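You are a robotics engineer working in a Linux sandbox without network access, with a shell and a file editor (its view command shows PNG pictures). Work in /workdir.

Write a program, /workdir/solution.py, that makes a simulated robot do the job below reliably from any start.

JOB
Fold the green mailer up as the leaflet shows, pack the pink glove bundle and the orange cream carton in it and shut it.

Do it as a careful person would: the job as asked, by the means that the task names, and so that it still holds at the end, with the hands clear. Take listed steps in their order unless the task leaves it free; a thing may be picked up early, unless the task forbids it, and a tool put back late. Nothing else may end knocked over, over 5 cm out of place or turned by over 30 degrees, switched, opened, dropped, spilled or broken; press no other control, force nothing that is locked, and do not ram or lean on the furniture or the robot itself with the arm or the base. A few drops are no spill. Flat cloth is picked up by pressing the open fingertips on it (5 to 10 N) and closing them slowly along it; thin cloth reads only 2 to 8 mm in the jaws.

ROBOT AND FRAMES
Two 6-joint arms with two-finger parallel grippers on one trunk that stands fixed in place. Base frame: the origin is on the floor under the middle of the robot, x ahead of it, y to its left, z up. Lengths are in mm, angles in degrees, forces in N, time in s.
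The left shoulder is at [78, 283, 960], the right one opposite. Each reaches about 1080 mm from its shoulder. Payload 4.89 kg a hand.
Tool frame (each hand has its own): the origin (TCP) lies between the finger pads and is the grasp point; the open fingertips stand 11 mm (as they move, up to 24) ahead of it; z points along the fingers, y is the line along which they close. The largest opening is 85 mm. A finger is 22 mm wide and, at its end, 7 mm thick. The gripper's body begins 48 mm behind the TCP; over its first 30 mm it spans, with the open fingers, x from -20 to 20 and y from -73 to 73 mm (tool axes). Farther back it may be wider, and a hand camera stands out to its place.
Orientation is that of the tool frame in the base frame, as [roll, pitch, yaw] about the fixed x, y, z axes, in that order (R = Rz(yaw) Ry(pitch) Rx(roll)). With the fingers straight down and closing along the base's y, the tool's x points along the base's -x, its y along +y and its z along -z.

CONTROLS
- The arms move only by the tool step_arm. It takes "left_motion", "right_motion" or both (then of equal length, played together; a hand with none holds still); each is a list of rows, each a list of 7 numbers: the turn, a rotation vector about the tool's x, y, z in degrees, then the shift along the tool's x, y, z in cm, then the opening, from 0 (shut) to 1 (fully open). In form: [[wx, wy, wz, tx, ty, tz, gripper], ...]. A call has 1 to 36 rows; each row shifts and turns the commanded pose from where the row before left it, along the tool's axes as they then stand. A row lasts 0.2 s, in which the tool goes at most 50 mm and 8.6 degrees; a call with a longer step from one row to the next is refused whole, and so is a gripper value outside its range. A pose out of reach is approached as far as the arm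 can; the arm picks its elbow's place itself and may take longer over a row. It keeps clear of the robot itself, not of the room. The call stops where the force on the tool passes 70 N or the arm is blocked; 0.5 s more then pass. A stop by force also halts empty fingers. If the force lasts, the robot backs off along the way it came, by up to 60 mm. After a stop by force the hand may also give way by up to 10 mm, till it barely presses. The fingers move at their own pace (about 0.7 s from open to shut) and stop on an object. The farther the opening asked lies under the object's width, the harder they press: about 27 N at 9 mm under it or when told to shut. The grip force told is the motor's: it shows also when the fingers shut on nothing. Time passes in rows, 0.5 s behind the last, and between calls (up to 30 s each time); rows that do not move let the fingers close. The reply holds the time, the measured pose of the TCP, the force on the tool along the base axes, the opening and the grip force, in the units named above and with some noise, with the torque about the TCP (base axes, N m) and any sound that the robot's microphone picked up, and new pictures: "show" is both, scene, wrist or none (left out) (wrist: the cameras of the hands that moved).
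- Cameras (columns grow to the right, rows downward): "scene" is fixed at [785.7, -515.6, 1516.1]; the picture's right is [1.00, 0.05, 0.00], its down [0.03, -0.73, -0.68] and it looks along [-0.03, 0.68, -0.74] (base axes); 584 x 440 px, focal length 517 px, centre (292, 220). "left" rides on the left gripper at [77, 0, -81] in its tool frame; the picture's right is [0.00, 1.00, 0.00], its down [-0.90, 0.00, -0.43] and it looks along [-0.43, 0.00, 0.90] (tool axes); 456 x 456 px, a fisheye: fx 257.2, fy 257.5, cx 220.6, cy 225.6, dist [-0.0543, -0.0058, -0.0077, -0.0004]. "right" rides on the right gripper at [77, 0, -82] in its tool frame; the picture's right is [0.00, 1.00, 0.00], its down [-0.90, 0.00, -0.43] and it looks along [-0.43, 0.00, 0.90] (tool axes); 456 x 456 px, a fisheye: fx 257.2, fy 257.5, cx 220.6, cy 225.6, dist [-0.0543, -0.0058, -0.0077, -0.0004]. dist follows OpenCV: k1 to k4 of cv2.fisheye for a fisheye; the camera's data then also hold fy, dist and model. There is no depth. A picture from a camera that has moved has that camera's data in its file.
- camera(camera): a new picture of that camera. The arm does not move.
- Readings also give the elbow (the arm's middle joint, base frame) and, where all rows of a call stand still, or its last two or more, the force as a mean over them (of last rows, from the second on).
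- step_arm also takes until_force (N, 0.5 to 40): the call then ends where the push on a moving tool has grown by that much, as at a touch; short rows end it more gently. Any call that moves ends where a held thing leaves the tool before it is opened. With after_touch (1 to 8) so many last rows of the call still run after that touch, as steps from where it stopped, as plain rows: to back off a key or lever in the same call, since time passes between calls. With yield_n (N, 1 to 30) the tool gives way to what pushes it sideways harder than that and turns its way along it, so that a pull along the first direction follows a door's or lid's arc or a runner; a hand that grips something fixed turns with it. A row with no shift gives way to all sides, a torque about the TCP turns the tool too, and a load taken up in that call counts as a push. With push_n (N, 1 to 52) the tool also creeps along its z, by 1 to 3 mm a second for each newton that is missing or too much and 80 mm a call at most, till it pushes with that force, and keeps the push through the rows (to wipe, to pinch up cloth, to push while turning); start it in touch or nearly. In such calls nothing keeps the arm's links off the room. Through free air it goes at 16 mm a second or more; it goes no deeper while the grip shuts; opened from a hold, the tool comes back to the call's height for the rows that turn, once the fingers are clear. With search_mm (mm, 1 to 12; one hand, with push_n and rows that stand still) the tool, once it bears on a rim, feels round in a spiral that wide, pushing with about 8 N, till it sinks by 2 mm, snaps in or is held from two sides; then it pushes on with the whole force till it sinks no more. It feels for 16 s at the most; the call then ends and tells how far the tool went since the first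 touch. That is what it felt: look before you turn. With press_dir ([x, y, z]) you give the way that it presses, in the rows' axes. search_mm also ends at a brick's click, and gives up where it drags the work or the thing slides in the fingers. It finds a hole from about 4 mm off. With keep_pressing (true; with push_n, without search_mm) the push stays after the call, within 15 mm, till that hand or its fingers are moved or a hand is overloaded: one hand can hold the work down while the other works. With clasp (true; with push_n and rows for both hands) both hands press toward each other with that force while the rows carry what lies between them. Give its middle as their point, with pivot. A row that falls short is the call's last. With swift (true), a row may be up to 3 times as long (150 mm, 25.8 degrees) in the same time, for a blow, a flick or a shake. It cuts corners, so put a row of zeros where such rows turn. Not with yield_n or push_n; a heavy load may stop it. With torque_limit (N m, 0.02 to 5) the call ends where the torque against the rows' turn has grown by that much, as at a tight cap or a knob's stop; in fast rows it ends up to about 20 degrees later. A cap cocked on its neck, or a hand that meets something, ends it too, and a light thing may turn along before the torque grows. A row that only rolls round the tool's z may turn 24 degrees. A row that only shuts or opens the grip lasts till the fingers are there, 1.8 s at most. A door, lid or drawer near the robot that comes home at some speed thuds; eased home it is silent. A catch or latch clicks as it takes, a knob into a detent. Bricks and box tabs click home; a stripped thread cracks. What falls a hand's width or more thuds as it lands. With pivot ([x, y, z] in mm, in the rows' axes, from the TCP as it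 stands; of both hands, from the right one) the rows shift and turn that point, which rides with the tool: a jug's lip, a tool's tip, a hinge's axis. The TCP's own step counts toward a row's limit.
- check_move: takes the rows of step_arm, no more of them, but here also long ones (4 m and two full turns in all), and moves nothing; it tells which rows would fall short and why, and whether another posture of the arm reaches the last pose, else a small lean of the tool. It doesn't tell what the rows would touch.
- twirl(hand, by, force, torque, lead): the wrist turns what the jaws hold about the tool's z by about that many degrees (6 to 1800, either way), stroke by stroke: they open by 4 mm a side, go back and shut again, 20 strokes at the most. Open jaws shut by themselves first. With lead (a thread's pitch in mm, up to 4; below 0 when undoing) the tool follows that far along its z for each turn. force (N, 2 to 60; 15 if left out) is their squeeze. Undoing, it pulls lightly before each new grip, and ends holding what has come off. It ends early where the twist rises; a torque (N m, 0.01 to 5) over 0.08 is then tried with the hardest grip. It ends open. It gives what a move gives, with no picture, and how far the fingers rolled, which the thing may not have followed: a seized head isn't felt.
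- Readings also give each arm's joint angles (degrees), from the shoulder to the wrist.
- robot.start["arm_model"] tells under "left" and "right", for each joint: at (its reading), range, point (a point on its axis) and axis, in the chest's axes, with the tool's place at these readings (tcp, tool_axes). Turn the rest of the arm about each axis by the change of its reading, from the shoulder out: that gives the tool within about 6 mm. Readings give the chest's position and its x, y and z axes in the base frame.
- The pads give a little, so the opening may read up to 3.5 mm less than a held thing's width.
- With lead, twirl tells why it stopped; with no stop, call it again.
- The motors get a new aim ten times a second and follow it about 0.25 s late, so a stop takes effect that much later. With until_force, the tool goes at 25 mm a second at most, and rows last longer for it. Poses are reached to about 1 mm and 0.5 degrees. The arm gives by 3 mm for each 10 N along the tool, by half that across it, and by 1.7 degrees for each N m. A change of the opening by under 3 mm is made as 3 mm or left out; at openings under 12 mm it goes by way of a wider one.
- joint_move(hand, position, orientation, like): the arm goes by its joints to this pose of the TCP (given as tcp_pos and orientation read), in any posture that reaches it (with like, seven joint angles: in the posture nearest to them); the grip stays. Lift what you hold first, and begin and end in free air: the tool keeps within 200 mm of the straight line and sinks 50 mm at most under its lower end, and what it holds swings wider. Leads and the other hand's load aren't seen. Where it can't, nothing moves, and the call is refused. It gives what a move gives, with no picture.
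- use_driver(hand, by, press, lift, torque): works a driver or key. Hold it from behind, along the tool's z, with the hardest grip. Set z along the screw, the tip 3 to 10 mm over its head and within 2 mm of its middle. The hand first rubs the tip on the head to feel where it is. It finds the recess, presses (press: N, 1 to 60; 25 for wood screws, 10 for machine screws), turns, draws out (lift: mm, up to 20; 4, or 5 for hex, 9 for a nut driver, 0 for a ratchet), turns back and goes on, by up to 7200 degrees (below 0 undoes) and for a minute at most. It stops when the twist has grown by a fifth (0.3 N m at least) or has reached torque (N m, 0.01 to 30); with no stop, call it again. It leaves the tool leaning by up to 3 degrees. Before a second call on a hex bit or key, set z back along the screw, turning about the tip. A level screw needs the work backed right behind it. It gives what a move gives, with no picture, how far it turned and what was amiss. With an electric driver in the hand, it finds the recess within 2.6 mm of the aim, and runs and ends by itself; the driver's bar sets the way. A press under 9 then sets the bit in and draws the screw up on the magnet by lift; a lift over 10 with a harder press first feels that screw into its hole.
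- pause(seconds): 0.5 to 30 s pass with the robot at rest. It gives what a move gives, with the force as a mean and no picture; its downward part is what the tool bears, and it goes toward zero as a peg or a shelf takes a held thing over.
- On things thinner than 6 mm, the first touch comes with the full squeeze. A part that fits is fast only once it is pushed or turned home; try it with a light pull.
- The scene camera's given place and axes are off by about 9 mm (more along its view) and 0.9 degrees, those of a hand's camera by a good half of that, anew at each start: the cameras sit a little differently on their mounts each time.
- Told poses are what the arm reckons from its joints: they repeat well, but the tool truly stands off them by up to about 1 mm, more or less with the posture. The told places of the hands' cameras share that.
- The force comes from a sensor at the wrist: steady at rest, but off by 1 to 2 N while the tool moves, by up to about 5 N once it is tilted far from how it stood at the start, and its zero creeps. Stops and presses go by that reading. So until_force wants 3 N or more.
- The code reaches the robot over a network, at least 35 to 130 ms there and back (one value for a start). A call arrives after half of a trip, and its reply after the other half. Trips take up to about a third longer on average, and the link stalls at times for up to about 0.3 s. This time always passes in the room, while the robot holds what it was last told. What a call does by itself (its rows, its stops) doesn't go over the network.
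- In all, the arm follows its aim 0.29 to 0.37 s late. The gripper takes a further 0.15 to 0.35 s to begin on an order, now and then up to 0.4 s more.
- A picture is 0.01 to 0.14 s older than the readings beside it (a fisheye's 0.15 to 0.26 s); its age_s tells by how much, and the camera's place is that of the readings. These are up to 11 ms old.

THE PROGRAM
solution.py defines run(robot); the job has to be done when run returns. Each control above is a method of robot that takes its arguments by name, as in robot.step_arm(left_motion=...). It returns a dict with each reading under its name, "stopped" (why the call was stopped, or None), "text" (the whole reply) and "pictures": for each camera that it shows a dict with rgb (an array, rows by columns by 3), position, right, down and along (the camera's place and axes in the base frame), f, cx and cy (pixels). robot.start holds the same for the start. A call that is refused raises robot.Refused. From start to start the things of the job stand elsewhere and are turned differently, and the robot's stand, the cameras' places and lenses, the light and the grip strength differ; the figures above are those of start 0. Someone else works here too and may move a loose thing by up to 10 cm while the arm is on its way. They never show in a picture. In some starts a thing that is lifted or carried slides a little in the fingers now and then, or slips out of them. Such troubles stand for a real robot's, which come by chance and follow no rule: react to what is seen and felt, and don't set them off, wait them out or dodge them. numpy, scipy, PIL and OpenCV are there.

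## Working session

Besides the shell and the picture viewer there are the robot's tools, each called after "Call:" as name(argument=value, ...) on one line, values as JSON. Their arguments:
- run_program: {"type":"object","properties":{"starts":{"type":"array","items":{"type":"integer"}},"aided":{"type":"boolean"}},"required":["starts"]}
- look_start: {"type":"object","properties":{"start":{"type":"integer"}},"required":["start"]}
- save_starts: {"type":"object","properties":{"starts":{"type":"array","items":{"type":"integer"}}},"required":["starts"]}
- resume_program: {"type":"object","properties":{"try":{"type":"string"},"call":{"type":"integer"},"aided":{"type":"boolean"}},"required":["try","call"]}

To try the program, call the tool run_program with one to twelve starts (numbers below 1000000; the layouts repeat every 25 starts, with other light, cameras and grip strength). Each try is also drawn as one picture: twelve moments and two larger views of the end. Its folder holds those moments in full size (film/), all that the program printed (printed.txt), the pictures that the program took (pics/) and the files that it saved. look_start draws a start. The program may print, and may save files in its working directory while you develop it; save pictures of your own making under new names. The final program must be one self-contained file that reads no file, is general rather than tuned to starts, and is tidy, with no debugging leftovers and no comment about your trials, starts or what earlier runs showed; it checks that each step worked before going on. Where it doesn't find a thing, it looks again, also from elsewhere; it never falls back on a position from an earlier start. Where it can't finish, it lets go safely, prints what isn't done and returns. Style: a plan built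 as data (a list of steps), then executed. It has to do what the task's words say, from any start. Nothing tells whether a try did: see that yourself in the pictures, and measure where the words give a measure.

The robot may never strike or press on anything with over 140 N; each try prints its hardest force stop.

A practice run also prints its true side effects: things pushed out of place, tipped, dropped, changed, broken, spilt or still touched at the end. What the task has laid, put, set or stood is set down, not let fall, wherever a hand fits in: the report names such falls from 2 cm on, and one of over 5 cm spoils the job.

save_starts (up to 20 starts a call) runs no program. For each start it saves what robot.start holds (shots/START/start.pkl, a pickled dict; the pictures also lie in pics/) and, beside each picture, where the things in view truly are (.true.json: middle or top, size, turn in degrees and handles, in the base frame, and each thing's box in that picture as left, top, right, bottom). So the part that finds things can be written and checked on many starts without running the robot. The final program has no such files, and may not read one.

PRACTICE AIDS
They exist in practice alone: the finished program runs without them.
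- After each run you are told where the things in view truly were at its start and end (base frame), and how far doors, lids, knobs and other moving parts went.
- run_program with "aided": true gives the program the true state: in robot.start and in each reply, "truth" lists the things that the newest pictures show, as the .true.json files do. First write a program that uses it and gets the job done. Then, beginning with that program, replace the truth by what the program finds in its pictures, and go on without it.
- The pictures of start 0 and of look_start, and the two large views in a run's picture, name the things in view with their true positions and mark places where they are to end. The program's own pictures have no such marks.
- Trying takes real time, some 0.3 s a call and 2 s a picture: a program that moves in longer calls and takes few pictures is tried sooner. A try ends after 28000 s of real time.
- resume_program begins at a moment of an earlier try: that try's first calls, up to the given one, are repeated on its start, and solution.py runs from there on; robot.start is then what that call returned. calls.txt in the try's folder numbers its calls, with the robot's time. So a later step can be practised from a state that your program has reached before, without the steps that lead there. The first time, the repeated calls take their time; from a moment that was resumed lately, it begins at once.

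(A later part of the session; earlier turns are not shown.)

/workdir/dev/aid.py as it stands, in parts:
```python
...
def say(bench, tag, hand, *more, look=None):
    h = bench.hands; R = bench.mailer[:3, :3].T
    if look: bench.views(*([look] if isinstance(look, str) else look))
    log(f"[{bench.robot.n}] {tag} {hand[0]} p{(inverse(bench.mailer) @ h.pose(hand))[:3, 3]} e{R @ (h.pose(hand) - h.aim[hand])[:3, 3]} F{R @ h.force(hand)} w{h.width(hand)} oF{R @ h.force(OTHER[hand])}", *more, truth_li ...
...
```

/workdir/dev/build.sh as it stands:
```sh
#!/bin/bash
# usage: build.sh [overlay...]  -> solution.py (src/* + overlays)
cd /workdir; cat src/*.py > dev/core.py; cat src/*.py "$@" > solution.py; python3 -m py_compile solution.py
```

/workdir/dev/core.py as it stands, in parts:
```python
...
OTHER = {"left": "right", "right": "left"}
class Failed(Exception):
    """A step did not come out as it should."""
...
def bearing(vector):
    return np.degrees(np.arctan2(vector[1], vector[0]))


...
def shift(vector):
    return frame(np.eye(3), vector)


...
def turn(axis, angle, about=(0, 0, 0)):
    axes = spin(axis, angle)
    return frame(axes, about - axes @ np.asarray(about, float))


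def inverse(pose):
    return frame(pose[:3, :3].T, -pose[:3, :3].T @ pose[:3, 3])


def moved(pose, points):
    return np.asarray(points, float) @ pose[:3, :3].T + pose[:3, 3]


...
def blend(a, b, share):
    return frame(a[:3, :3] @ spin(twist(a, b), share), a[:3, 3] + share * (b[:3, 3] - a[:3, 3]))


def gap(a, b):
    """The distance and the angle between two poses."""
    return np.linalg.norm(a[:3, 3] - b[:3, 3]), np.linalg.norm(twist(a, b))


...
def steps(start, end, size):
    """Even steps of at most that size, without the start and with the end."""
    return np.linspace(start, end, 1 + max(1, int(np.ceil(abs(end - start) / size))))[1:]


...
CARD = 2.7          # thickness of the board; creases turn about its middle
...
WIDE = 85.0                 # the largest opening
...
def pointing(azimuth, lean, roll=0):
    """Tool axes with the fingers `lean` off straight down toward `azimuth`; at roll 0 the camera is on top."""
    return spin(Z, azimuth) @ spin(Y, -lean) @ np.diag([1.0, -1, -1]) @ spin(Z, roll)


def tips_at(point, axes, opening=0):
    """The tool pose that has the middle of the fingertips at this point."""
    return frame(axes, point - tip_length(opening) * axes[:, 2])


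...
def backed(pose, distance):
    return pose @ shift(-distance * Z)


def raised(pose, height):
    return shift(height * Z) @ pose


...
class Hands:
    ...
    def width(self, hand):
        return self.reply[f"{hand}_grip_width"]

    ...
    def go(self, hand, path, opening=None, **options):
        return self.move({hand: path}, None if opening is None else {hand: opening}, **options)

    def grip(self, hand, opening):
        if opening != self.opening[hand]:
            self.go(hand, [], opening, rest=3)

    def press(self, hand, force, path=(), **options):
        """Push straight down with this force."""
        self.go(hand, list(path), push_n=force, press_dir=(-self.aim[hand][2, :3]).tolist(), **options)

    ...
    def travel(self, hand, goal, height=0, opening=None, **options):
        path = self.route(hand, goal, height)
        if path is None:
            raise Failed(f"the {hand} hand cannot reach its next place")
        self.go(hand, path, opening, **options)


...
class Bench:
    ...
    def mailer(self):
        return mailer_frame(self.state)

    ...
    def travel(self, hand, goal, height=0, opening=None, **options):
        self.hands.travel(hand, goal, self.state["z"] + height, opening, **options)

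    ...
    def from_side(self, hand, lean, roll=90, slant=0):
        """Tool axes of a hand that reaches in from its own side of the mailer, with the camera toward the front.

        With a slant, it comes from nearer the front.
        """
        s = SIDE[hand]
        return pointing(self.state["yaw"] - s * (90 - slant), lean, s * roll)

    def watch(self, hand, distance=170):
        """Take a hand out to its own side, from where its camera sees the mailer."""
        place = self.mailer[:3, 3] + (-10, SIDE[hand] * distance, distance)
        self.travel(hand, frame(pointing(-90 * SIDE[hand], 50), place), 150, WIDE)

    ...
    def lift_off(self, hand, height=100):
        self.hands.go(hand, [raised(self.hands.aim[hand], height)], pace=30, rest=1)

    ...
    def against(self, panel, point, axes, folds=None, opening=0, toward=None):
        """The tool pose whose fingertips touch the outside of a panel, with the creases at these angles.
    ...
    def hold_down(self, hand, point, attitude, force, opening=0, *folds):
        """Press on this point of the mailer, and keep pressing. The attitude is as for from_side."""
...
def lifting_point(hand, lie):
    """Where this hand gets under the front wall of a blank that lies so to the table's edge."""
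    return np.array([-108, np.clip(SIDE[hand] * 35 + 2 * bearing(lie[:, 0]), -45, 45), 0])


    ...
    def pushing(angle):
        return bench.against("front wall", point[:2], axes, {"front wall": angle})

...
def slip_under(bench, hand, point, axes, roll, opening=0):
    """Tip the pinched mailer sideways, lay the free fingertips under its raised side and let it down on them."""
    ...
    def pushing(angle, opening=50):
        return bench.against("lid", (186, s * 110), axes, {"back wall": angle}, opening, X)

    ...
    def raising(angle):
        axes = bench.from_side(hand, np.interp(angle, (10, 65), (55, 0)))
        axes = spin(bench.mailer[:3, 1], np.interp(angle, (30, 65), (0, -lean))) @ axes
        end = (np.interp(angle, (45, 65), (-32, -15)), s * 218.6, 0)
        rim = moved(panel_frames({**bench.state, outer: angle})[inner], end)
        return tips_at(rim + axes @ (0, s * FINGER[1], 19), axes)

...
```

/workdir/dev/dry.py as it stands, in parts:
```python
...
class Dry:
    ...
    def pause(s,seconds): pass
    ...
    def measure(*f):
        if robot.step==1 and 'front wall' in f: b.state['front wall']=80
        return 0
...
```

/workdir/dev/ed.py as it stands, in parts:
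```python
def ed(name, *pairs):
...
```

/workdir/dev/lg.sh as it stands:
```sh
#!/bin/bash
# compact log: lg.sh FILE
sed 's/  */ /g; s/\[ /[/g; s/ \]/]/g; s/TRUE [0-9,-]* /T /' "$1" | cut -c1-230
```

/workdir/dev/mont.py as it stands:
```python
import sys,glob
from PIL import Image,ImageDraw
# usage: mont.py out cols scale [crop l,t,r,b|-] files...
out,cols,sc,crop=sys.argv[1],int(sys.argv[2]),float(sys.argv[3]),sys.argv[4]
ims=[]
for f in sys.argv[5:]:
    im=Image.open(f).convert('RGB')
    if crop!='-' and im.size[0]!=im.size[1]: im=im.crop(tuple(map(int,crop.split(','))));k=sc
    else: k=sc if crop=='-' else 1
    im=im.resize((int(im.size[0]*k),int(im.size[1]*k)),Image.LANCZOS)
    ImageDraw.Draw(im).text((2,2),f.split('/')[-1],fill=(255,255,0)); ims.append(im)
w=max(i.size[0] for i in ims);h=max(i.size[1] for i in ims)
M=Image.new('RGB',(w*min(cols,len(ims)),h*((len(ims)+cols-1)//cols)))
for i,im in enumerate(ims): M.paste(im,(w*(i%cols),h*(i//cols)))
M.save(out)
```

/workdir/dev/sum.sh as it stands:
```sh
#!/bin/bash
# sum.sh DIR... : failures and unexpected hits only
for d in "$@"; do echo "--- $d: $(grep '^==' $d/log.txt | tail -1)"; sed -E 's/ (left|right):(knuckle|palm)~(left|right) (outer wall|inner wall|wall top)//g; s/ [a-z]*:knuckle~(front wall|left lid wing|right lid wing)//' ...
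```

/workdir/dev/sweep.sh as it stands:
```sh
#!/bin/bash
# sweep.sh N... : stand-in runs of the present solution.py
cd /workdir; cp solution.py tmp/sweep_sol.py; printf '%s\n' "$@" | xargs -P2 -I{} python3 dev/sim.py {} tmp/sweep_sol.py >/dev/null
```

```bash
cd /workdir && cat src/30_vision.py
```

```text
# ---------------------------------------------------------------- seeing

MOUNT = ("right", "down", "along", "pitch", "pan", "roll")  # the ways a camera can be off its told place


def mount_spread(camera):
    spread = (6, 6, 12, 0.8, 0.8, 0.8) if camera == "scene" else (4, 4, 7, 0.5, 0.5, 0.5)
    return {f"{camera} {way}": size for way, size in zip(MOUNT, spread)}


class View:
    """One picture with its camera. A state holds the mailer's pose and folds and the cameras' errors."""

    def __init__(self, camera, picture):
        self.camera = camera
        self.rgb = np.asarray(picture["rgb"], np.float32)
        self.told = frame(np.transpose([picture[k] for k in MOUNT[:3]]), picture["position"])
        self.focal = np.array([picture["f"], picture.get("fy", picture["f"])])
        self.centre = np.array([picture["cx"], picture["cy"]]) - 0.5
        self.fisheye = picture.get("dist")
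        red, green, blue = np.moveaxis(cv2.GaussianBlur(self.rgb, (0, 0), 0.8), 2, 0)
        self.greenness = np.minimum(green - red, 1.3 * (green - blue)) / (green + 15) - 0.12
        self.green = self.greenness > 0
        self.blue = (blue > 1.5 * red + 5) & (blue > 1.2 * green)
        self.table = (red > green) & (green > np.maximum(blue, 0.7 * red)) & (red - blue > 0.2 * red + 8) & (red > 60)
        self.evidence = self.green.astype(np.float32) - np.where(self.table, 1, 0.2) * ~self.green

    def pose(self, state):
        error = [state[f"{self.camera} {way}"] for way in MOUNT]
        return self.told @ frame(spin(error[3:], 1), error[:3])

    def lens(self, angle):
        """How far from the centre, in focal lengths, a ray at this angle (radians) is drawn."""
        if self.fisheye is None:
            return np.tan(np.minimum(angle, 1.3))
        angle = np.minimum(angle, 1.4)
        return angle * np.polyval([*self.fisheye[::-1], 1], angle ** 2)

    def project(self, state, points):
        seen = moved(inverse(self.pose(state)), points)
        angle = np.arctan2(np.hypot(seen[..., 0], seen[..., 1]), seen[..., 2])
        return self.centre + self.focal * unit(seen[..., :2]) * self.lens(angle)[..., None]

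    def on_level(self, state, pixels, height):
        """Where the rays through these pixels meet a level plane."""
        offset = (np.asarray(pixels, float) - self.centre) / self.focal
        angles = np.linspace(0, 1.3, 400)
        angle = np.interp(np.linalg.norm(offset, axis=-1, keepdims=True), self.lens(angles), angles)
        pose = self.pose(state)
        rays = np.concatenate([unit(offset) * np.sin(angle), np.cos(angle)], axis=-1) @ pose[:3, :3].T
        return pose[:3, 3] + rays * (height - pose[2, 3]) / np.minimum(rays[..., 2:], -0.05)

    def sample(self, image, pixels):
        pixels = np.asarray(pixels, np.float32)
        return cv2.remap(image.astype(np.float32), pixels[..., 0], pixels[..., 1], cv2.INTER_LINEAR)

    def silhouette(self, state):
        mask = np.zeros(self.green.shape, np.uint8)
        rims = [moved(pose, PANELS[name].rim + Z * CARD / 2) for name, pose in panel_frames(state).items()]
        pixels = np.round(16 * self.project(state, np.vstack(rims))).astype(np.int32)
        for rim in np.split(pixels, np.cumsum([len(rim) for rim in rims])[:-1]):
            cv2.fillPoly(mask, [rim], 1, shift=4)
        return mask

    def support(self, state):
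        """Green pixels inside the model's silhouette, less those that are surely not the mailer."""
        return float(self.evidence[self.silhouette(state) > 0].sum())

    def borders(self, inside, pixels, normals, reach):
        """Along each normal, the nearest place where the signed map `inside` ends.

        Gives whether there is one, how far out it lies, and whether bare table lies beyond it.
        """
        along = np.arange(-reach - 4, reach + 4.1, 0.5)
        lines = pixels[:, None] + along[:, None] * normals[:, None]
        within = self.sample(inside, lines) > 0
        ends = within[:, 8:-8] & ~within[:, 9:-7] & within[:, 4:-12] & ~within[:, 13:-3]
        index = 8 + np.argmin(np.where(ends, abs(along[8:-8]), np.inf), axis=1)
        rows = np.arange(len(pixels))
        colours = self.sample(self.rgb, lines)[rows[:, None], index[:, None] + np.arange(-5, 7)]
        inner, outer = colours[:, :2].mean(axis=1), colours[:, -2:].mean(axis=1)
        contrast = inner - outer
        share = np.einsum("nkc,nc->nk", colours - outer[:, None], contrast) / (1 + (contrast ** 2).sum(axis=1))[:, None]
        offset = along[index] - 1.75 + 0.5 * share[:, 2:-2].sum(axis=1)
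        found = ends.any(axis=1) & (abs(offset - along[index]) < 2)
        return found, offset, self.sample(self.table, lines)[rows, index + 6] > 0.5

    def outline(self, state, reach):
        """Pair points on the model's silhouette with the border of the green nearest to them."""
        parts, eye = [], self.pose(state)[:3, 3]
        for number, (name, pose) in enumerate(panel_frames(state).items()):
            upper = (eye - pose[:3, 3]) @ pose[:3, 2] > CARD / 2    # only the faces are green, not the cut edges
            marks, outward = PANELS[name].marks + upper * CARD * Z, PANELS[name].normals
            pixels, ahead, out = self.project(state, moved(pose, [marks, marks + np.cross(Z, outward), marks + outward]))
            normals = unit((ahead - pixels)[:, ::-1] * (1, -1))
            normals *= np.sign(np.sum(normals * (out - pixels), axis=1))[:, None]
            parts.append((np.full(len(marks), number), marks, pixels, normals))
        numbers, marks, pixels, normals = (np.concatenate(part) for part in zip(*parts))
        beyond = pixels[:, None] + np.array([2.5, 4, 5.5])[:, None] * normals[:, None]
        free = self.sample(self.silhouette(state), beyond).max(axis=1) < 0.3
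        found, offset, on_table = self.borders(self.greenness, pixels, normals, reach)
        use = free & found & (on_table | (offset > -1.5))  # green that ends early may only be hidden by a hand
        return numbers[use], marks[use], (pixels + offset[:, None] * normals)[use], normals[use]

    def misfit(self, state):
        """The share of the silhouette's area that the picture clearly contradicts."""
        mask = self.silhouette(state)
        _, blobs = cv2.connectedComponents(self.green.astype(np.uint8))
        own = self.green & np.isin(blobs, np.unique(blobs[mask > 0]))
        distance = cv2.distanceTransform(1 - mask, cv2.DIST_L2, 3)
        spilt = own & (distance > 2) & (distance < 25)
        bare = self.table & (cv2.erode(mask, np.ones((5, 5), np.uint8)) > 0)
        return (spilt.sum() + bare.sum() + 1) / ((own & (mask > 0)).sum() + 1)


def support(views, state):
    return sum(view.support(state) for view in views)


def misfit(views, state):
    return np.median([view.misfit(state) for view in views])


def refined(views, state, spread, reaches=(8, 5, 3, 2)):
    """Fit the entries of the state that `spread` names (with how far off each may be) to the outlines."""
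    names = list(spread)
    start, sizes = np.array([state[n] for n in names], float), np.array([spread[n] for n in names], float)

    def state_at(change):
        return {**state, **dict(zip(names, start + change * sizes))}

    def residuals(change, pairs, scale):
        trial = state_at(change)
        frames = np.array(list(panel_frames(trial).values()))
        parts = [change]
        for view, (numbers, marks, pixels, normals) in zip(views, pairs):
            points = np.einsum("nij,nj->ni", frames[numbers, :3, :3], marks) + frames[numbers, :3, 3]
            miss = np.sum((view.project(trial, points) - pixels) * normals, axis=1)
            parts.append(np.sign(miss) * scale * np.sqrt(np.log1p((miss / scale) ** 2)))
        return np.concatenate(parts)

    change = np.zeros(len(names))
    for reach in reaches:
        pairs = [view.outline(state_at(change), reach) for view in views]
        change = least_squares(residuals, change, args=(pairs, reach / 3), diff_step=None, max_nfev=6).x
    return state_at(change)


def improved(score, state, strides, scales=(1, 0.5, 0.25)):
    """Step the named entries of the state while the score grows, with ever shorter strides."""
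    best = score(state)
    for scale in scales:
        better = True
        while better:
            better = False
            for name, stride in strides.items():
                for sign in (1, -1):
                    trial = {**state, name: state[name] + sign * scale * stride}
                    if (value := score(trial)) > best + 2:
                        state, best, better = trial, value, True
                        break
    return state


def climbed(views, state, strides):
    """Coarse search for the silhouettes that cover the green best."""
    return improved(lambda trial: support(views, trial), state, strides)


def searched(view, state):
    """Find the mailer, folded as the state says, anywhere in one picture. Without green, the state stays."""
    count, _, stats, middles = cv2.connectedComponentsWithStats(view.green.astype(np.uint8))
    if count < 2 or stats[1:, cv2.CC_STAT_AREA].max() < 800:
        return state
    middle = view.on_level(state, middles[1 + stats[1:, cv2.CC_STAT_AREA].argmax()], state["z"])
    trials = []
    for yaw in range(-180, 180, 15):
        trial = {**state, "x": middle[0], "y": middle[1], "yaw": yaw}
        drawn = view.on_level(state, np.argwhere(view.silhouette(trial)).mean(axis=0)[::-1], state["z"])
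        trial["x"], trial["y"], _ = 2 * middle - drawn
        trials.append(trial)
    trials.sort(key=view.support)
    return max((climbed([view], trial, {"x": 12, "y": 12, "yaw": 6}) for trial in trials[-3:]), key=view.support)


def patches(views, masks, state):
    """The points round the mailer, at the table's height, that are marked in two pictures or more; patch by patch."""
    span = np.arange(-600, 601, 3)
    points = mailer_frame(state)[:3, 3] + np.stack([*np.meshgrid(span, span), np.zeros((len(span),) * 2)], axis=-1)
    votes = sum(view.sample(mask, view.project(state, points)) for view, mask in zip(views, masks))
    marked = cv2.morphologyEx((votes > 1.5).astype(np.uint8), cv2.MORPH_OPEN, np.ones((3, 3), np.uint8))
    return points[marked > 0], cv2.connectedComponents(marked)[1][marked > 0]


def table_edge(views, state):
    """A frame on the table's edge nearest to the robot, with x into the table."""
    masks = []
    for view in views:
        warmth = cv2.GaussianBlur(view.rgb[..., 0] - view.rgb[..., 2], (0, 0), 1)
        masks.append(view.table & (warmth > 0.62 * np.percentile(np.r_[warmth[view.table], 0], 70)))
    span, middle = np.arange(-390, 391, 3), mailer_frame(state)[:3, 3]
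    points = patches(views, masks, state)[0] - middle
    points = points[np.linalg.norm(points, axis=1) < span[-1]]
    best = (0,)
    for angle in bearing(middle) + np.arange(-75, 76):
        profile = np.histogram(points @ heading(angle), span)[0]
        rise = np.convolve(profile, [1] * 5 + [-3] * 5, "same")[:len(span) // 2 + 10]
        best = max(best, (rise.max(), angle, span[rise.argmax()]))
    if best[0] < 250:
        raise Failed("the table's edge is not in sight")
    return frame(spin(Z, best[1]), middle + best[2] * heading(best[1]))


def tray_points(views, state):
    points, numbers = patches(views, [view.blue for view in views], state)
    if len(points) < 100:
        raise Failed("the tray is not in sight")
    return points[numbers == np.bincount(numbers).argmax()][::5]


class Good:
    """A flat thing to be packed. Its frame lies in the middle of its underside, with x along its length."""

    def __init__(self, name, size, colour):
        self.name, self.colour = name, colour
        self.length, self.width, self.height = size
        ticks = np.linspace(-0.5, 0.5, 5)
        self.points = np.array([(x, y, z) for x in ticks for y in ticks for z in (0, 1)]) * size

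    def pixels(self, view):
        red, green, blue = np.moveaxis(cv2.GaussianBlur(view.rgb, (0, 0), 1), 2, 0)
        redness, yellowness = (red - green) / (red + 10), (green - blue) / (red + 10)
        if self.colour == "pink":
            mask = (redness > 0.08) & (yellowness < -0.01) & (red > 0.95 * blue) & (red > 35)
        else:
            wood = np.median(np.r_[redness[view.table], 0.2])
            mask = (redness > wood + 0.1) & (yellowness > 0.1) & (red > 50)
        mask = cv2.morphologyEx(mask.astype(np.uint8), cv2.MORPH_OPEN, np.ones((3, 3), np.uint8))
        return cv2.morphologyEx(mask, cv2.MORPH_CLOSE, np.ones((9, 9), np.uint8))

    def silhouette(self, view, state, pose):
        hull = cv2.convexHull(np.round(16 * view.project(state, moved(pose, self.points))).astype(np.int32))
        return cv2.fillConvexPoly(np.zeros(view.green.shape, np.uint8), hull, 1, shift=4) > 0

    def found(self, view, state, level):
        """Its pose if it lies flat at this height, and the share of it that the picture bears out."""
        def pose(place):
            return frame(spin(Z, place["yaw"]), (place["x"], place["y"], level))

        best = None, 0
        outlines, _ = cv2.findContours(self.pixels(view), cv2.RETR_EXTERNAL, cv2.CHAIN_APPROX_NONE)
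        for outline in sorted(outlines, key=cv2.contourArea)[-3:]:
            blob = cv2.fillConvexPoly(np.zeros(view.green.shape, np.uint8), cv2.convexHull(outline), 1) > 0
            evidence = np.where(blob, 1, np.where(view.blue | view.green, -1, -0.2))
            rim = view.on_level(state, outline[:, 0], level + self.height / 2)
            (x, y), (a, b), yaw = cv2.minAreaRect(rim[:, :2].astype(np.float32))
            place = improved(lambda trial: evidence[self.silhouette(view, state, pose(trial))].sum(),
                             {"x": x, "y": y, "yaw": yaw + 90 * (b > a)}, {"x": 1, "y": 1, "yaw": 1}, (4, 2, 1, 0.5))
            drawn = self.silhouette(view, state, pose(place))
            if (share := (drawn & blob).sum() / ((drawn | blob).sum() + 20)) > best[1]:
                best = pose(place), share
        return best


GLOVES = Good("pink glove bundle", (100, 52, 18), "pink")
CARTON = Good("orange cream carton", (110, 40, 19), "orange")
```

```bash
cd /workdir && dev/lg.sh runs/026_start4/log.txt | head -60; echo; dev/lg.sh runs/026_start22/log.txt | head -30; ls runs/026_start4 runs/026_start4/film
```

```text
[16] seen 751.7,133.3,728.7 y49.2 misfit 0.001 0.001 0.002 0.004 0.002 0.003 0.000 T y49 t0 
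== [16] t=27 #0 find the mailer and the tray
edge 45 n.p 436 tray [1018.6 -167.6 732.7] [109.2 289.]
[20] seen 751.5,133.2,728.7 y49.3 misfit 0.000 0.002 0.001 T y49 t0 
 [24] stopped stopped in row 3 (left hand): the held thing left the tool; the commanded pose is now the measured one
[29] seen 668.7,64.5,728.7 y40.1 misfit 0.000 0.003 0.000 T y40 t0 
[33] seen 669.4,64.9,728.7 y40.1 misfit 0.000 0.004 0.000 T y40 t0 
[37] seen 669.1,64.9,728.7 y40.1 misfit 0.000 0.003 0.000 T y40 t0 
[39] holding l p[22.4 45. 25.1] e[0. 0. 0.] F[-4.7 6.1 31.] w0.0 oF[-0.1 -0.9 0.6] [-0.7 0.3 -2.4] 
[41] front r p[-39.5 -43. 60.7] e[-0.9 -1.2 1.2] F[-1.2 -1.1 2.] w0.0 oF[-4.3 6.4 30.6] 
[49] seen 670.0,64.6,728.7 y40.0 fw=79.4 misfit 0.000 0.001 0.007 T y40 t0 fw=79
== [49] t=105 #1 raise the front wall
[53] seen 669.7,64.4,728.7 y40.1 fw=78.3 misfit 0.000 0.001 0.003 T y40 t0 fw=79
[56] pinched r p[-68.1 -45.6 57.1] e[-0. -1.7 -0.4] F[-1.1 -0.9 1.7] w3.2 oF[0.7 -0.7 -0.3] 
[62] seen 644.5,167.1,728.7 y-0.2 fw=77.9 misfit 0.001 0.002 0.009 T y0 t0 fw=78
== [62] t=128 #2 slide the mailer to where both hands reach it
[65] tipped r p[-67.4 -59.6 89.2] e[1.6 -0.6 -0.3] F[0.3 -2. 0.4] w2.8 oF[0.7 0.9 0.6] T y0 t12 fw=75 row=2
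[73] seen 644.4,166.0,728.7 y-0.8 bw=12.0 fw=71.8 misfit 0.023 0.013 0.069 T y0 t7 fw=78 llw=3
[75] holding r p[-13.8 -9.7 28.2] e[0. 0. 0.] F[-1.1 -5.6 25.6] w0.0 oF[0.7 0.9 -1.] [3.1 -1.2 -1.5] 
[78] back 90 l p[54.1 132.2 141.] e[-0.3 0. 0.4] F[2.1 0.8 0.2] w16.4 oF[-1.1 -5.5 25.4] T y-1 t0 bw=82 fw=78 llw=13 l=7
[80] pinched l p[55.8 69.8 166.] e[-0.7 -0.1 0.9] F[2.8 0.6 0.5] w3.2 oF[-0.9 -5.1 25.3] 
[84] back 137 l p[-63.8 70.9 114.7] e[-0.6 0.9 1.7] F[0.9 0.7 3.8] w3.2 oF[0.3 -1.7 0.8] T y-1 t0 bw=135 fw=78 llw=2 l=3
[89] seen 644.8,166.3,728.7 y-1.3 fw=77.4 bw=87.3 misfit 0.001 0.018 0.003 T y-1 t0 bw=87 llw=2
== [89] t=199 #3 raise the back wall
[92] right back ear pushed r p[25.5 -73.3 42.6] e[0.3 -0.2 -0.5] F[0.3 -2.9 0.7] w0.0 oF[1.7 1.2 3.] T y-1 t0 bw=86 fw=78 llw=2 rbe=157
[98] seen 644.2,166.4,728.7 y-1.3 rbe=106.7 fw=77.6 bw=87.2 misfit 0.001 0.016 0.002 T y-1 t0 bw=87 rbe=92
== [98] t=227 #4 fold in the right back ear
[105] seen 644.2,167.5,728.7 y-0.5 fw=77.9 bw=79.1 misfit 0.001 0.004 0.003 T y0 t0 fw=78 llw=5 rbe=92
[108] pinched r p[-68.8 -43.6 56.7] e[-0.3 0.3 -0.8] F[1.6 -2. 1.7] w2.8 oF[1.2 1. -0.4] 
[112] seen 643.6,167.0,728.7 y-0.6 fw=86.9 bw=77.5 misfit 0.002 0.004 0.009 T y-1 t0 bw=77 fw=87 llw=5 rbe=92
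[115] left front ear pushed l p[-32.7 75.8 42.7] e[1. -0.1 -0.6] F[2.2 1.1 -0.6] w0.0 oF[-1.8 -2.1 0.9] T y0 t0 bw=76 fw=87 lfe=158 llw=5 rbe=92
[121] seen 643.9,167.4,728.7 y-0.4 lfe=88.0 fw=87.4 bw=75.3 misfit 0.002 0.004 0.008 T y0 t0 bw=75 fw=87 lfe=94 llw=5 rbe=92
== [121] t=270 #5 fold in the left front ear
[128] seen 643.2,167.3,728.7 y-0.5 fw=78.8 bw=75.4 misfit 0.001 0.003 0.001 T y0 t0 fw=79 lfe=94 llw=5 rbe=92
[131] pinched l p[-67. 42.9 56.8] e[0.6 -1. -0.8] F[0.7 1.3 0.] w2.8 oF[0.5 -1.3 0.7] 
[135] seen 643.2,167.8,728.7 y-0.9 fw=86.4 bw=75.2 misfit 0.000 0.009 0.002 T y-1 t0 bw=74 fw=87 lfe=94 rbe=92
[138] right front ear pushed r p[-34.3 -75.3 42.7] e[-0.3 0.5 -0.8] F[1.5 -2. 0.8] w0.0 oF[-0.6 0.3 -0.5] T y-1 t0 bw=74 fw=87 lfe=94 rbe=92 rfe=161
[144] seen 643.0,167.5,728.7 y-0.7 rfe=93.3 fw=86.7 bw=74.0 misfit 0.001 0.010 0.001 T y-1 t0 bw=73 fw=87 lfe=94 rbe=92 rfe=96
== [144] t=311 #6 fold in the right front ear
[151] seen 642.7,167.8,728.7 y-0.7 fw=79.1 bw=73.9 misfit 0.042 0.003 0.020 T y-1 t0 fw=79 lfe=94 llw=5 rbe=92
[154] pinched r p[101.7 -69.5 156.7] e[-0.3 0.5 -2.] F[0.6 -2.8 2.] w2.8 oF[1.2 0.9 -1.] 
[158] seen 640.6,168.5,728.7 y-0.5 fw=78.0 bw=86.6 misfit 0.027 0.005 0.066 T y-1 t0 bw=85 lfe=94 llw=5 rbe=92 rfe=96
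[161] left back ear pushed l p[25.7 73.4 43.] e[0.1 0.4 -0.4] F[-1.3 1.7 -0.4] w0.0 oF[1.4 -3. 1.2] T y-1 t0 bw=85 fw=79 lbe=154 lfe=94 llw=5 l=2 rbe=92
[167] seen 640.0,168.4,728.7 y-0.6 lbe=101.3 fw=77.8 bw=86.5 misfit 0.026 0.003 0.069 T y-1 t0 bw=85 lbe=92 lfe=94 llw=5 rbe=92 rfe=96
== [167] t=354 #7 fold in the left back ear
[170] tipped r p[67.8 -98.1 184.3] e[0.2 0.2 -1.6] F[0.6 -2.6 0.8] w2.8 oF[0.3 1.1 -0.1] T y0 t11 bw=79 lfe=94 llw=5 rbe=92 rfe=96
[178] squeeze l p[-14.6 85.5 47.3] e[0.4 0.5 -1.7] F[0.5 0.3 -0.8] w9.2 oF[0.3 -3.6 0.7] T y-1 t0 bw=85 fw=80 lbe=90 lfe=90 liw=112 llw=5 low=90 lwt=68 l=2 rbe=92
[183] pressed l p[18. 84.7 40.3] e[0. 0. 0.] F[-1.7 0.3 34.6] w10.0 oF[1.9 -1. -2.1] T y-1 t0 bw=89 fw=82 lbe=90 lfe=90 liw=110 llw=5 low=90 lwt=69 l=-2 rbe=92 rfe=96
XX [185] roll_side:1090 [14.5 85.5 126.2] [68.1 -70.2 163.8]
>> Could not roll the left side over: the tabs of the left wall did not click home
[196] seen 639.2,166.0,728.7 y-2.7 fw=79.2 bw=79.1 misfit 0.021 0.232 0.004 T y-3 t0 lbe=90 lfe=88 liw=68 llw=5 low=51 lwt=37 rbe=92 rfe=96
[202] seen 639.4,166.3,728.7 y-2.8 low=51.5 lwt=16.2 liw=89.9 fw=79.0 bw=79.2 misfit 0.000 0.004 0.001 T y-3 t0 lbe=90 lfe=88 liw=68 llw=5 low=51 lwt=37 rbe=92 rfe=96
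[206] seen 639.6,166.4,728.7 y-2.8 fw=78.4 bw=79.3 misfit 0.048 0.004 0.023 T y-3 t0 fw=79 lbe=90 lfe=88 liw=68 llw=5 low=51 lwt=37 rbe=92
[209] pinched r p[87.7 -69.5 160.9] e[0.9 0.5 -1.4] F[0.4 -3.5 0.6] w2.8 oF[2.1 1. -1.3] 
[213] seen 636.7,166.5,728.7 y-2.6 fw=77.6 bw=86.4 misfit 0.027 0.005 0.070 T y-3 t0 bw=85 lbe=90 lfe=88 liw=68 llw=5 low=51 lwt=37 rbe=92 rfe=96
[217] squeeze l p[-13.6 87.8 55.] e[1.4 2.8 6.] F[-3.7 7.7 12.5] w62.8 oF[1.7 -5.3 2.2] T y-2 t0 bw=86 fw=79 lbe=90 lfe=88 liw=72 llw=5 low=64 lwt=27 rbe=92
XX [217] roll_side:1079 [-13.6 87.8 55.] [67.8 -70.4 164.8]
>> Could not roll the left side over: the left wall is not doubled over between the fingers
[228] seen 635.7,163.9,728.7 y-4.6 fw=78.6 bw=79.9 misfit 0.000 0.005 0.001 T y-4 t0 lbe=90 lfe=88 liw=68 llw=5 low=51 lwt=30 rbe=92 rfe=96
[234] seen 635.6,163.9,728.7 y-4.5 low=56.2 lwt=-38.3 liw=148.7 fw=78.8 bw=79.9 misfit 0.001 0.005 0.001 T y-4 t0 lbe=90 lfe=88 liw=68 llw=5 low=51 lwt=30 rbe=92 rfe=96

[16] seen 483.7,-318.0,728.8 y6.3 misfit 0.001 0.001 0.001 0.004 0.003 0.003 0.001 T y6 t0 
== [16] t=27 #0 find the mailer and the tray
edge 0 n.p 341 tray [542.2 -628.5 732.8] [111. 303.]
[20] seen 484.1,-318.1,728.8 y6.4 misfit 0.001 1.000 0.003 T y6 t0 
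 [24] stopped stopped in row 3 (right hand): the held thing left the tool; the commanded pose is now the measured one
[29] seen 437.7,-319.2,728.8 y-7.9 misfit 0.001 1.000 0.003 T y-8 t0 
[33] seen 438.3,-320.1,728.8 y-7.9 misfit 0.001 1.000 0.004 T y-8 t0 
 [37] stopped stopped in row 3 (right hand): the held thing left the tool; the commanded pose is now the measured one
[42] seen 431.3,-319.1,728.8 y-9.3 misfit 0.001 1.000 0.003 T y-9 t0 
[46] seen 431.5,-319.4,728.8 y-9.3 misfit 0.001 1.000 0.004 T y-9 t0 
 [50] stopped stopped in row 3 (right hand): the held thing left the tool; the commanded pose is now the measured one
[55] seen 430.2,-319.1,728.8 y-9.4 misfit 0.000 1.000 0.003 T y-9 t0 
[59] seen 430.5,-319.6,728.8 y-9.4 misfit 0.001 1.000 0.003 T y-9 t0 
 [63] stopped stopped in row 3 (right hand): the held thing left the tool; the commanded pose is now the measured one
[68] seen 428.5,-319.1,728.8 y-9.7 misfit 0.001 1.000 0.003 T y-10 t0 
[72] seen 428.6,-319.2,728.8 y-9.7 misfit 0.001 1.000 0.003 T y-10 t0 
 [76] stopped stopped in row 3 (right hand): the held thing left the tool; the commanded pose is now the measured one
XX [77] slide_to_edge:899<raise_front_wall:908 [-570.8 443.3 270.9] [11.6 2.4 53.5]
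>> Could not raise the front wall: the blank does not slide to the table's edge
[85] seen 427.9,-318.8,728.8 y-9.8 misfit 0.000 0.001 0.002 T y-10 t0 
[91] seen 428.1,-318.8,728.8 y-9.8 fw=2.4 misfit 0.000 0.001 0.002 T y-10 t0 
[95] seen 428.5,-319.1,728.8 y-9.8 misfit 0.000 0.001 0.005 T y-10 t0 
 [99] stopped stopped in row 3 (right hand): the held thing left the tool; the commanded pose is now the measured one
[104] seen 427.9,-318.9,728.8 y-10.0 misfit 0.001 0.001 0.002 T y-10 t0 
[108] seen 428.0,-319.0,728.8 y-10.0 misfit 0.000 0.001 0.003 T y-10 t0 
 [112] stopped stopped in row 3 (right hand): the held thing left the tool; the commanded pose is now the measured one
[117] seen 427.1,-318.9,728.8 y-10.2 misfit 0.001 0.001 0.002 T y-10 t0 
[121] seen 427.2,-318.9,728.8 y-10.2 misfit 0.001 0.001 0.003 T y-10 t0 
 [125] stopped stopped in row 3 (right hand): the held thing left the tool; the commanded pose is now the measured one
[130] seen 425.9,-318.4,728.8 y-10.5 misfit 0.001 0.001 0.002 T y-10 t0 
runs/026_start4:
calls.txt
film
film.png
fits.pkl
log.txt
pics
printed.txt
snaps.pkl
solution.py

runs/026_start4/film:
00_0s.png
01_40s.png
02_105s.png
03_145s.png
04_227s.png
05_311s.png
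06_409s.png
07_449s.png
08_459s.png
09_490s.png
10_528s.png
11_533s.png
```

```bash
cd /workdir && cp -r src bak/src_ctx5 && python3 dev/mont.py tmp/m.png 2 1 - runs/026_start22/film/00_*.png runs/026_start4/film/00_*.png && cat dev/ed.py && sed -n 1,60p dev/dry.py
```

```text
def ed(name, *pairs):
    import glob
    p=glob.glob(f'/workdir/src/{name}*')[0] if name[0].isdigit() else '/workdir/'+name; s=open(p).read()
    for a,b in zip(pairs[::2],pairs[1::2]):
        if isinstance(a,tuple):
            i=s.index(a[0]); j=s.index(a[1],i); s=s[:i]+b+s[j:]
        else:
            assert s.count(a)==1,(s.count(a),a); s=s.replace(a,b)
    open(p,'w').write(s)
"""kinematics-only run with ideal outcomes. usage: dry.py N..."""
import sys,os,pickle,json,traceback; os.environ['OMP_NUM_THREADS']=os.environ['OPENBLAS_NUM_THREADS']='1'
sys.path.insert(0,'/workdir/dev')
import core; from vis import *
EDGE=json.load(open('/workdir/dev/edges.json')); core.say=lambda *a,**k:None; Bench.note=lambda *a:None
def why(arm,q,path):
    P=subdivided([path],20,5)[0]; L=arm.limits; 
    for i in range(1,len(P)):
        arm.limits=L*100-[999,-999]; q=arm.follow(q,P[i-1:i+1]); arm.limits=L
        if q is None: return f'far@{i}/{len(P)-1}'
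        b=(q<L[:,0]+4)|(q>L[:,1]-4)
        if b.any(): return f'J{b.argmax()+1}={q[b.argmax()]:.0f}@{i}/{len(P)-1}'
class Dry:
    class Refused(Exception): pass
    def __init__(s,n):
        s.start=st=pickle.load(open(f'/workdir/shots/{n}/start.pkl','rb')); s.arms={h:Arm(st,h) for h in SIDE}; s.q={h:a.rest.copy() for h,a in s.arms.items()}
        s.cmd={h:frame(Rotation.from_euler('xyz',st[h+'_orientation'],degrees=True).as_matrix(),st[h+'_tcp_pos']) for h in SIDE}; s.w={h:85 for h in SIDE}; s.notes={}; s.step=0
    def flag(s,k,v):
        fr=[f for f in traceback.extract_stack(limit=9) if 'core' in f.filename and f.name not in('move','go','travel','press')][-1]
        k=f'#{s.step}{k}'
        if k not in s.notes or v<s.notes[k][0]: s.notes[k]=(round(v),f'{fr.name}:{fr.lineno}')
    def pause(s,seconds): pass
    def step_arm(s,left_motion=None,right_motion=None,push_n=0,**k):
        R={h:np.array(m) for h,m in (('left',left_motion),('right',right_motion)) if m is not None}
        for h,r in R.items():
            for row in r:
                D=s.cmd[h]@frame(spin(row[:3],1),row[3:6]*10); q=s.arms[h].follow(s.q[h],[s.cmd[h],D],1)
                if q is None: raise Failed(h+' '+str(why(s.arms[h],s.q[h],[s.cmd[h],D])))
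                s.q[h],s.cmd[h],s.w[h]=q,D,row[6]*85
                F={g:s.arms[g].forward(s.q[g]) for g in SIDE}; J={g:np.vstack([f[1],backed(f[0],80)[:3,3]]) for g,f in F.items()}
                P={g:np.vstack([np.linspace(p[j],p[j+1],6) for j in (2,3,4,5)]) for g,p in J.items()}; p=P[h]; c=h[0]
                if (d:=np.linalg.norm(P['left'][:,None]-P['right'],axis=2).min())<135: s.flag('near',d)
                if (d:=p[:18,2].min())<815: s.flag(c+'low',d)
                if (d:=np.hypot(np.maximum(0,p[:,0]-175),np.maximum(0,p[:,2]-797)).min())<70: s.flag(c+'plate',d)
                if (d:=min(np.linalg.norm(p[5:,None]-np.vstack([J[g][0],np.linspace(J[g][1],J[g][2],5)[:3]]),axis=2).min() for g in SIDE))<170: s.flag(c+'shoulder',d)
                if abs(q[4])<14 or abs(q[4])>160: s.flag(c+'J5',min(abs(q[4]),180-abs(q[4])))
                if q[2]<18: s.flag(c+'elbow',q[2])
        r={'stopped':None,'text':'click'}
        for h in SIDE:
            r.update({h+'_tcp_pos':s.cmd[h][:3,3],h+'_orientation':Rotation.from_matrix(s.cmd[h][:3,:3]).as_euler('xyz',degrees=True),h+'_ft_force':[0,0,push_n],h+'_grasp_force':20,h+'_grip_width':s.w[h] or (3 if h in s.bench.grasps else 9.5),h+'_joint angles':np.insert(s.q[h],2,0)})
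        return r
def dry(n):
    T=truth(n); m=T['green mailer']; robot=Dry(n); b=robot.bench=Bench(robot); c=np.array([*m['centre'][:2],730.]); ea=0 if c[1]<-150 else 45; told=[]
    G={g:frame(spin(Z,T[g.name]['yaw']+90*(T[g.name]['size'][1]>T[g.name]['size'][0])),(*T[g.name]['centre'][:2],734)) for g in (GLOVES,CARTON)}
    def survey(b):
        for h in SIDE:
            k=0
            for p in islice(b.lookouts(h,c),3): b.travel(h,p,130,WIDE); k+=1
            if k<3: told.append(f'{h} views {k}')
            b.park(h)
        b.state.update(x=c[0],y=c[1],z=730,yaw=wrapped(m['yaw']+90)); b.edge=frame(spin(Z,ea),c+heading(ea)*(EDGE[str(n)]-c@heading(ea)))
        b.tray=moved(frame(G[GLOVES][:3,:3],(G[GLOVES]+G[CARTON])[:3,3]/2),[(x,y,0) for x in np.linspace(-150,150,31) for y in np.linspace(-55,55,12)])
    def measure(*f):
        if robot.step==1 and 'front wall' in f: b.state['front wall']=80
        return 0
    b.measure=measure; b.views=lambda *c:c; b.sighted=lambda g,v:(G[g],1)
    def rel(b,h,sp):
        g=(GLOVES,CARTON)[robot.step-13]; told.append(f'{g.name[0]}:{h[0]}{np.degrees(np.arccos(min(1,-b.loads[h][2,2]))):.0f}'); G[g]=b.hands.aim[h]@inverse(b.loads.pop(h)); G[g][2,3]=730
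        if not b.in_box(G[g]): told.append(f'(spot {clearance(G[g][:3,3],b.rims()):.0f},{clearance(G[g][:3,3],b.tray):.0f})')
    def nud(b,h,p,ax,ch): nudge(b,h,p,ax,ch); G.update({g:ch@P for g,P in G.items() if P[2,3]>731}); told.append('drag')
```

View /workdir/tmp/m.png

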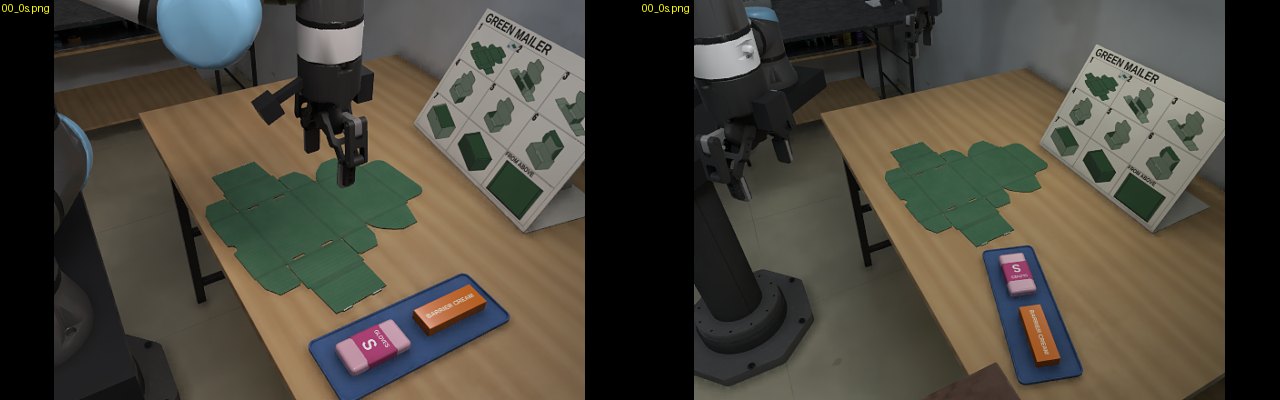

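```bash
cd /workdir && PYTHONPATH=dev python3 - <<'EOF'
from ed import ed
ed('60',
('    tray = moved(inverse(bench.edge), bench.tray)[:, 1]','    tips = tips_at(np.array([10, 0, CARD])'),
'''    tray = moved(inverse(bench.edge), bench.tray)[:, 1]
    away = -np.sign(tray.mean())
    spot = bench.edge @ shift(away * max(0, (away * tray).max() + 270) * Y)
    lie = turn(Z, np.clip(bearing(-moved(inverse(spot), hands.arms[OTHER[hand]].base)), -55, 55))
    inset = -moved(lie, lifting_point(OTHER[hand], lie))[0] - 38
    goal = spot @ shift((inset, away * max(0, -45 * away * lie[1, 0]), 0)) @ lie
''',
'''        hands.press(hand, 14, [goal @ inverse(bench.mailer) @ hands.aim[hand]], pace=8, swing=3)
''',
'''        distance, angle = gap(bench.mailer, goal)
        detour = shift(away * max(0, 5 * angle - distance) / 2 * bench.edge[:3, 1])    # it turns only while it travels
        held = inverse(bench.mailer) @ hands.aim[hand]
        hands.press(hand, 14, [detour @ blend(bench.mailer, goal, 0.5) @ held, goal @ held], pace=8, swing=3)
''',
('    under = raised(pushing(start + 8), -32)','def work_spot'),
'''    under, far = raised(pushing(start + 8), -32), 140
    bench.travel(hand, shift(-38 * bench.mailer[:3, 0]) @ under, 100, 0)
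    hands.go(hand, [under], pace=9)
    for _ in range(4):
        hands.go(hand, [*map(pushing, steps(start, far, 8))], pace=9, rest=2)
        say(bench, f"front {far:.0f}", hand, look=hand)
        bench.robot.pause(seconds=30)
        hands.go(hand, [*map(pushing, steps(far, 50, 12))], pace=14, rest=2)
        bench.state["front wall"], start = far - 56, 50
        bench.measure()
        if bench.state["front wall"] > 85.5 or far == 156:
            break
        far = min(156, far + 1.2 * (88 - bench.state["front wall"]))
    hands.go(hand, [raised(backed(hands.aim[hand], 60), 70)])
    bench.lift_off(holder)
    bench.watch(holder)
    bench.measure("front wall")
    if bench.state["front wall"] < 75:
        raise Failed("the front wall does not stand")


''',
'bench.hold_down(holder, (15, -s * 35, CARD)','bench.hold_down(holder, (22, -s * 35, CARD)',
('    astride = tips_at(moved(bench.mailer, (-15, s * 85, 38))','    hands.grip(hand, 30)\n    bench.lift_off(hand)\n    if "click"'),
'''    def righting(angle, tip, opening):
        return bench.against(outer, (-15, s * 120), tilt @ bench.from_side(hand, tip), {outer: angle}, opening, s * Y)

    outward, start = shift(s * 35 * bench.mailer[:3, 1]), max(10, bench.state[outer] - 5)
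    if bench.state[top] + bench.state[inner] < 40:
        if start > 10:
            bench.travel(hand, outward @ raising(start), 150, 0)
        else:
            slip_under(bench, hand, (-32, s * 198), bench.from_side(hand, 55), 9)
        hands.go(hand, [*map(raising, steps(start, 65, 5))], pace=14, rest=1)
        hands.grip(hand, WIDE)
        hands.go(hand, [*map(rolling, steps(-10, 100, 10))], pace=8)
    else:   # a wall that has sprung back is taken between the jaws from outside
        bench.travel(hand, backed(righting(45, 45, WIDE), 70), 150, WIDE)
        hands.go(hand, [righting(angle, 45, WIDE) for angle in range(45, 91, 15)], pace=10)
        for tip, opening in ((38, 74), (30, 63), (20, 52)):
            hands.go(hand, [righting(90, tip, opening)], pace=10)
            hands.grip(hand, opening)
    hands.go(hand, [tips_at(moved(bench.mailer, (-15, s * 85, 25)), upright)], pace=8, rest=1)
    hands.grip(hand, 0)
    say(bench, "squeeze", hand, look=hand)
    if not 7 < hands.width(hand) < 13:
        raise Failed(f"the {hand} wall is not doubled over between the fingers")
    hands.heard = ""
    for force in (35, 50):
        hands.grip(hand, 16)
        leaning = tips_at(moved(bench.mailer, (34, s * 85, 30)), pointing(bench.state["yaw"], 43, 180))
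        hands.go(hand, [leaning], pace=8, rest=1)
        hands.grip(hand, 10.3)
        hands.press(hand, force, rest=8)     # the palm bears on the wall's top, the jaws guide it
        say(bench, "pressed", hand, look=hand)
        if "click" in hands.heard:
            break
''')
EOF
sed -i "s/b.state\['front wall'\]=80/b.state['front wall']=87/; s/if robot.step==1 and 'front wall' in f:/if robot.step==1 and b.state['front wall']>20:/" dev/dry.py
dev/build.sh dev/aid.py && python3 dev/dry.py 2>&1 | cut -c1-220
```

```text
0 (645,164 i136) p:r0 o:r38 (spot 125,110) o:r0 | #3llow=814@slip_under:980
1 (695,221 i112) p:r30 (spot 103,107) p:r0 drag o:r38 (spot 96,97) o:r0 | #3llow=814@slip_under:980 #12rlow=808@hold_down:780 #15rlow=808@hold_down:780
2 (645,164 i136) p:r0 o:r38 (spot 128,106) o:r0 | #3llow=814@slip_under:980 #13relbow=14@pick:1245
3 (623,149 i160) p:r0 o:r38 (spot 222,103) o:r0 | #3llow=814@slip_under:980
4 (643,166 i136) drag p:r38 (spot 124,113) p:r0 o:r38 (spot 124,113) o:r0 | #3llow=814@slip_under:980
5 (643,166 i136) drag p:r38 (spot 114,104) p:r0 o:r15 (spot 114,104) o:r0 | #3llow=814@slip_under:980
6 (644,165 i136) p:r0 o:r38 (spot 129,106) o:r0 | #3llow=814@slip_under:980 #13relbow=14@pick:1245
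7 (630,143 i160) p:r0 o:r30 (spot 136,104) o:r0 | #3llow=814@slip_under:980
8 (642,167 i136) p:r0 o:r38 (spot 135,114) o:r0 | #3llow=814@slip_under:980 #13relbow=10@pick:1245
9 (626,146 i160) p:r0 o:r30 (spot 169,117) o:r0 | #3llow=814@slip_under:980
10 (496,-4 i160) p:r0 o:r0 | #1lplate=48@raise_front_wall:925 #3llow=814@slip_under:980
11 (646,163 i136) p:r0 o:r38 (spot 139,102) o:r0 | #3llow=814@slip_under:980 #13relbow=15@pick:1245
12 (546,-13 i160) p:r0 o:r0 | #1lplate=69@raise_front_wall:925 #3llow=814@slip_under:980
13 (593,109 i160) p:r0 o:r15 (spot 179,107) o:r0 | #3llow=814@slip_under:980
14 (646,162 i136) p:r0 o:r30 (spot 100,104) o:r0 | #3llow=814@slip_under:980 #14relbow=16@pick:1245
15 (628,144 i160) p:r0 o:r15 (spot 126,106) o:r0 | #3llow=814@slip_under:980 #14relbow=17@pick:1245
16 (661,185 i112) p:r15 (spot 96,92) p:r0 o:r38 (spot 96,92) o:r0 | #3llow=814@slip_under:980 #12rlow=814@hold_down:780 #15rlow=814@hold_down:780
17 (663,253 i112) p:r15 (spot 91,85) p:r0 drag o:r38 (spot 85,80) o:r0 | #3llow=814@slip_under:980 #12rlow=801@hold_down:780 #15rlow=801@hold_down:780
18 (625,147 i160) p:r0 o:r30 (spot 154,109) o:r0 | #3llow=814@slip_under:980
19 (644,165 i136) p:r0 o:r38 (spot 129,106) o:r0 | #3llow=814@slip_under:980 #13relbow=14@pick:1245
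20 (647,162 i136) p:r0 o:r30 (spot 103,110) o:r0 | #3llow=814@slip_under:980 #14relbow=17@pick:1245
21 (596,4 i160) p:r0 o:r0 | #3llow=814@slip_under:980
22 (496,-18 i160) p:r0 o:r0 | #1lplate=50@raise_front_wall:925 #3llow=814@slip_under:980
23 (625,147 i160) p:r0 o:r30 (spot 181,109) o:r0 | #3llow=814@slip_under:980
24 (546,-5 i160) p:r0 o:r0 | #1lplate=63@raise_front_wall:925 #3llow=814@slip_under:980
```

```bash
cd /workdir && echo "TRIES=2" > tmp/two.py && dev/build.sh dev/aid.py tmp/two.py && dev/sweep.sh 4 22 && N=12 dev/sum.sh tmp/sim/4 tmp/sim/22 && dev/lg.sh tmp/sim/22/log.txt | sed -n 1,22p
```

```text
--- tmp/sim/4: == [409] t=573 #14 pack the orange cream carton
 #13 !! [305] HIT right:finger~tray
 #13 !! [307] HIT right:finger~tray
 #13 !! [318] HIT right:finger~tray
 #13 !! [319] HIT right:finger~tray
 #15 !! [420] HIT left:knuckle~tuck flap
 #15 XX [435] shut_lid:1168 [ -8.9 171.2 170. ] [ -9.9 -169.7 170. ]
 #15 >> Could not shut the lid: the lid does not stay shut
 #15 !! [461] HIT left:knuckle~tuck flap
 #15 XX [476] shut_lid:1168 [ -9.5 171. 170. ] [ -9.1 -169.8 170. ]
 #15 >> Could not shut the lid: the lid does not stay shut
--- tmp/sim/22: == [118] t=240 #4 fold in the right back ear
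 #1 !! [35] HIT left:CHEST
 #1 !! [36] HIT left:CHEST
 #1 !! [37] HIT left:CHEST
 #5 XX [141] fold_in:1048 [-13.7 169.9 170. ] [-61.1 -44.7 58.6]
 #5 >> Could not fold in the left front ear: the left front ear does not stay in
 #5 XX [177] fold_in:1048 [-13.5 169.5 170. ] [-61.1 -45.2 58.6]
 #5 >> Could not fold in the left front ear: the left front ear does not stay in
[16] seen 484.0,-318.0,729.8 y6.0 misfit 0.000 0.000 0.000 0.000 0.000 0.000 0.000 T y6 t0 
== [16] t=23 #0 find the mailer and the tray
edge 0 n.p 336 tray [541. -625.5 733.8] [111. 300.]
[20] seen 484.2,-318.0,729.8 y6.0 misfit 0.000 0.333 0.000 T y6 t0 
[28] seen 394.1,-264.4,729.8 y-50.9 misfit 0.000 1.000 0.000 T y-51 t0 
[32] seen 394.2,-264.1,729.8 y-50.9 misfit 0.000 1.000 0.000 T y-51 t0 
[34] holding r p[31.6 -42.8 27.2] e[0. 0. 0.] F[0.7 -0.5 30.3] w-0.6 oF[0. 0. 0.] [0. -0.3 -0.2] 
 !! [35] HIT left:CHEST
 !! [36] HIT left:CHEST left:knuckle~front wall
 !! [37] HIT left:CHEST left:knuckle~front wall
[38] front 140 l p[-34.7 -36.1 58.3] e[-1. -0. 0.6] F[-3.3 -0.1 2.] w0.0 oF[1.7 -0.2 30.4] T y-51 t0 fw=137
[43] seen 395.5,-265.5,729.8 y-51.3 fw=83.9 misfit 0.000 0.000 0.000 T y-51 t0 fw=85
[45] front 145 l p[-32.1 -36.1 55.7] e[-1.3 0. 1.1] F[-4.4 0.1 3.6] w0.0 oF[0.6 0.1 30.2] T y-51 t0 fw=143
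[50] seen 395.7,-265.5,729.8 y-51.3 fw=88.3 misfit 0.000 0.000 0.000 T y-51 t0 fw=90
[56] seen 395.3,-265.9,729.8 y-51.1 fw=87.4 misfit 0.000 0.000 0.000 T y-51 t0 fw=90
== [56] t=127 #1 raise the front wall
[60] seen 395.5,-266.0,729.8 y-51.2 fw=87.3 misfit 0.000 0.000 0.000 T y-51 t0 fw=90
[63] pinched l p[-59.2 43.9 58.6] e[0. -0. -0.] F[0.5 -0.8 -0.] w2.2 oF[0. 0. 0.] 
[69] seen 495.5,-18.3,729.8 y0.0 fw=84.3 misfit 0.000 0.013 0.000 T y0 t1 fw=87
== [69] t=147 #2 slide the mailer to where both hands reach it
[76] seen 495.1,-18.1,729.8 y0.1 fw=87.1 misfit 0.000 0.000 0.000 T y0 t0 fw=90
[79] pinched r p[-59.4 -43.9 58.6] e[-0. 0. -0.] F[0.6 1.1 -0.2] w2.2 oF[0. 0. 0.] 
```

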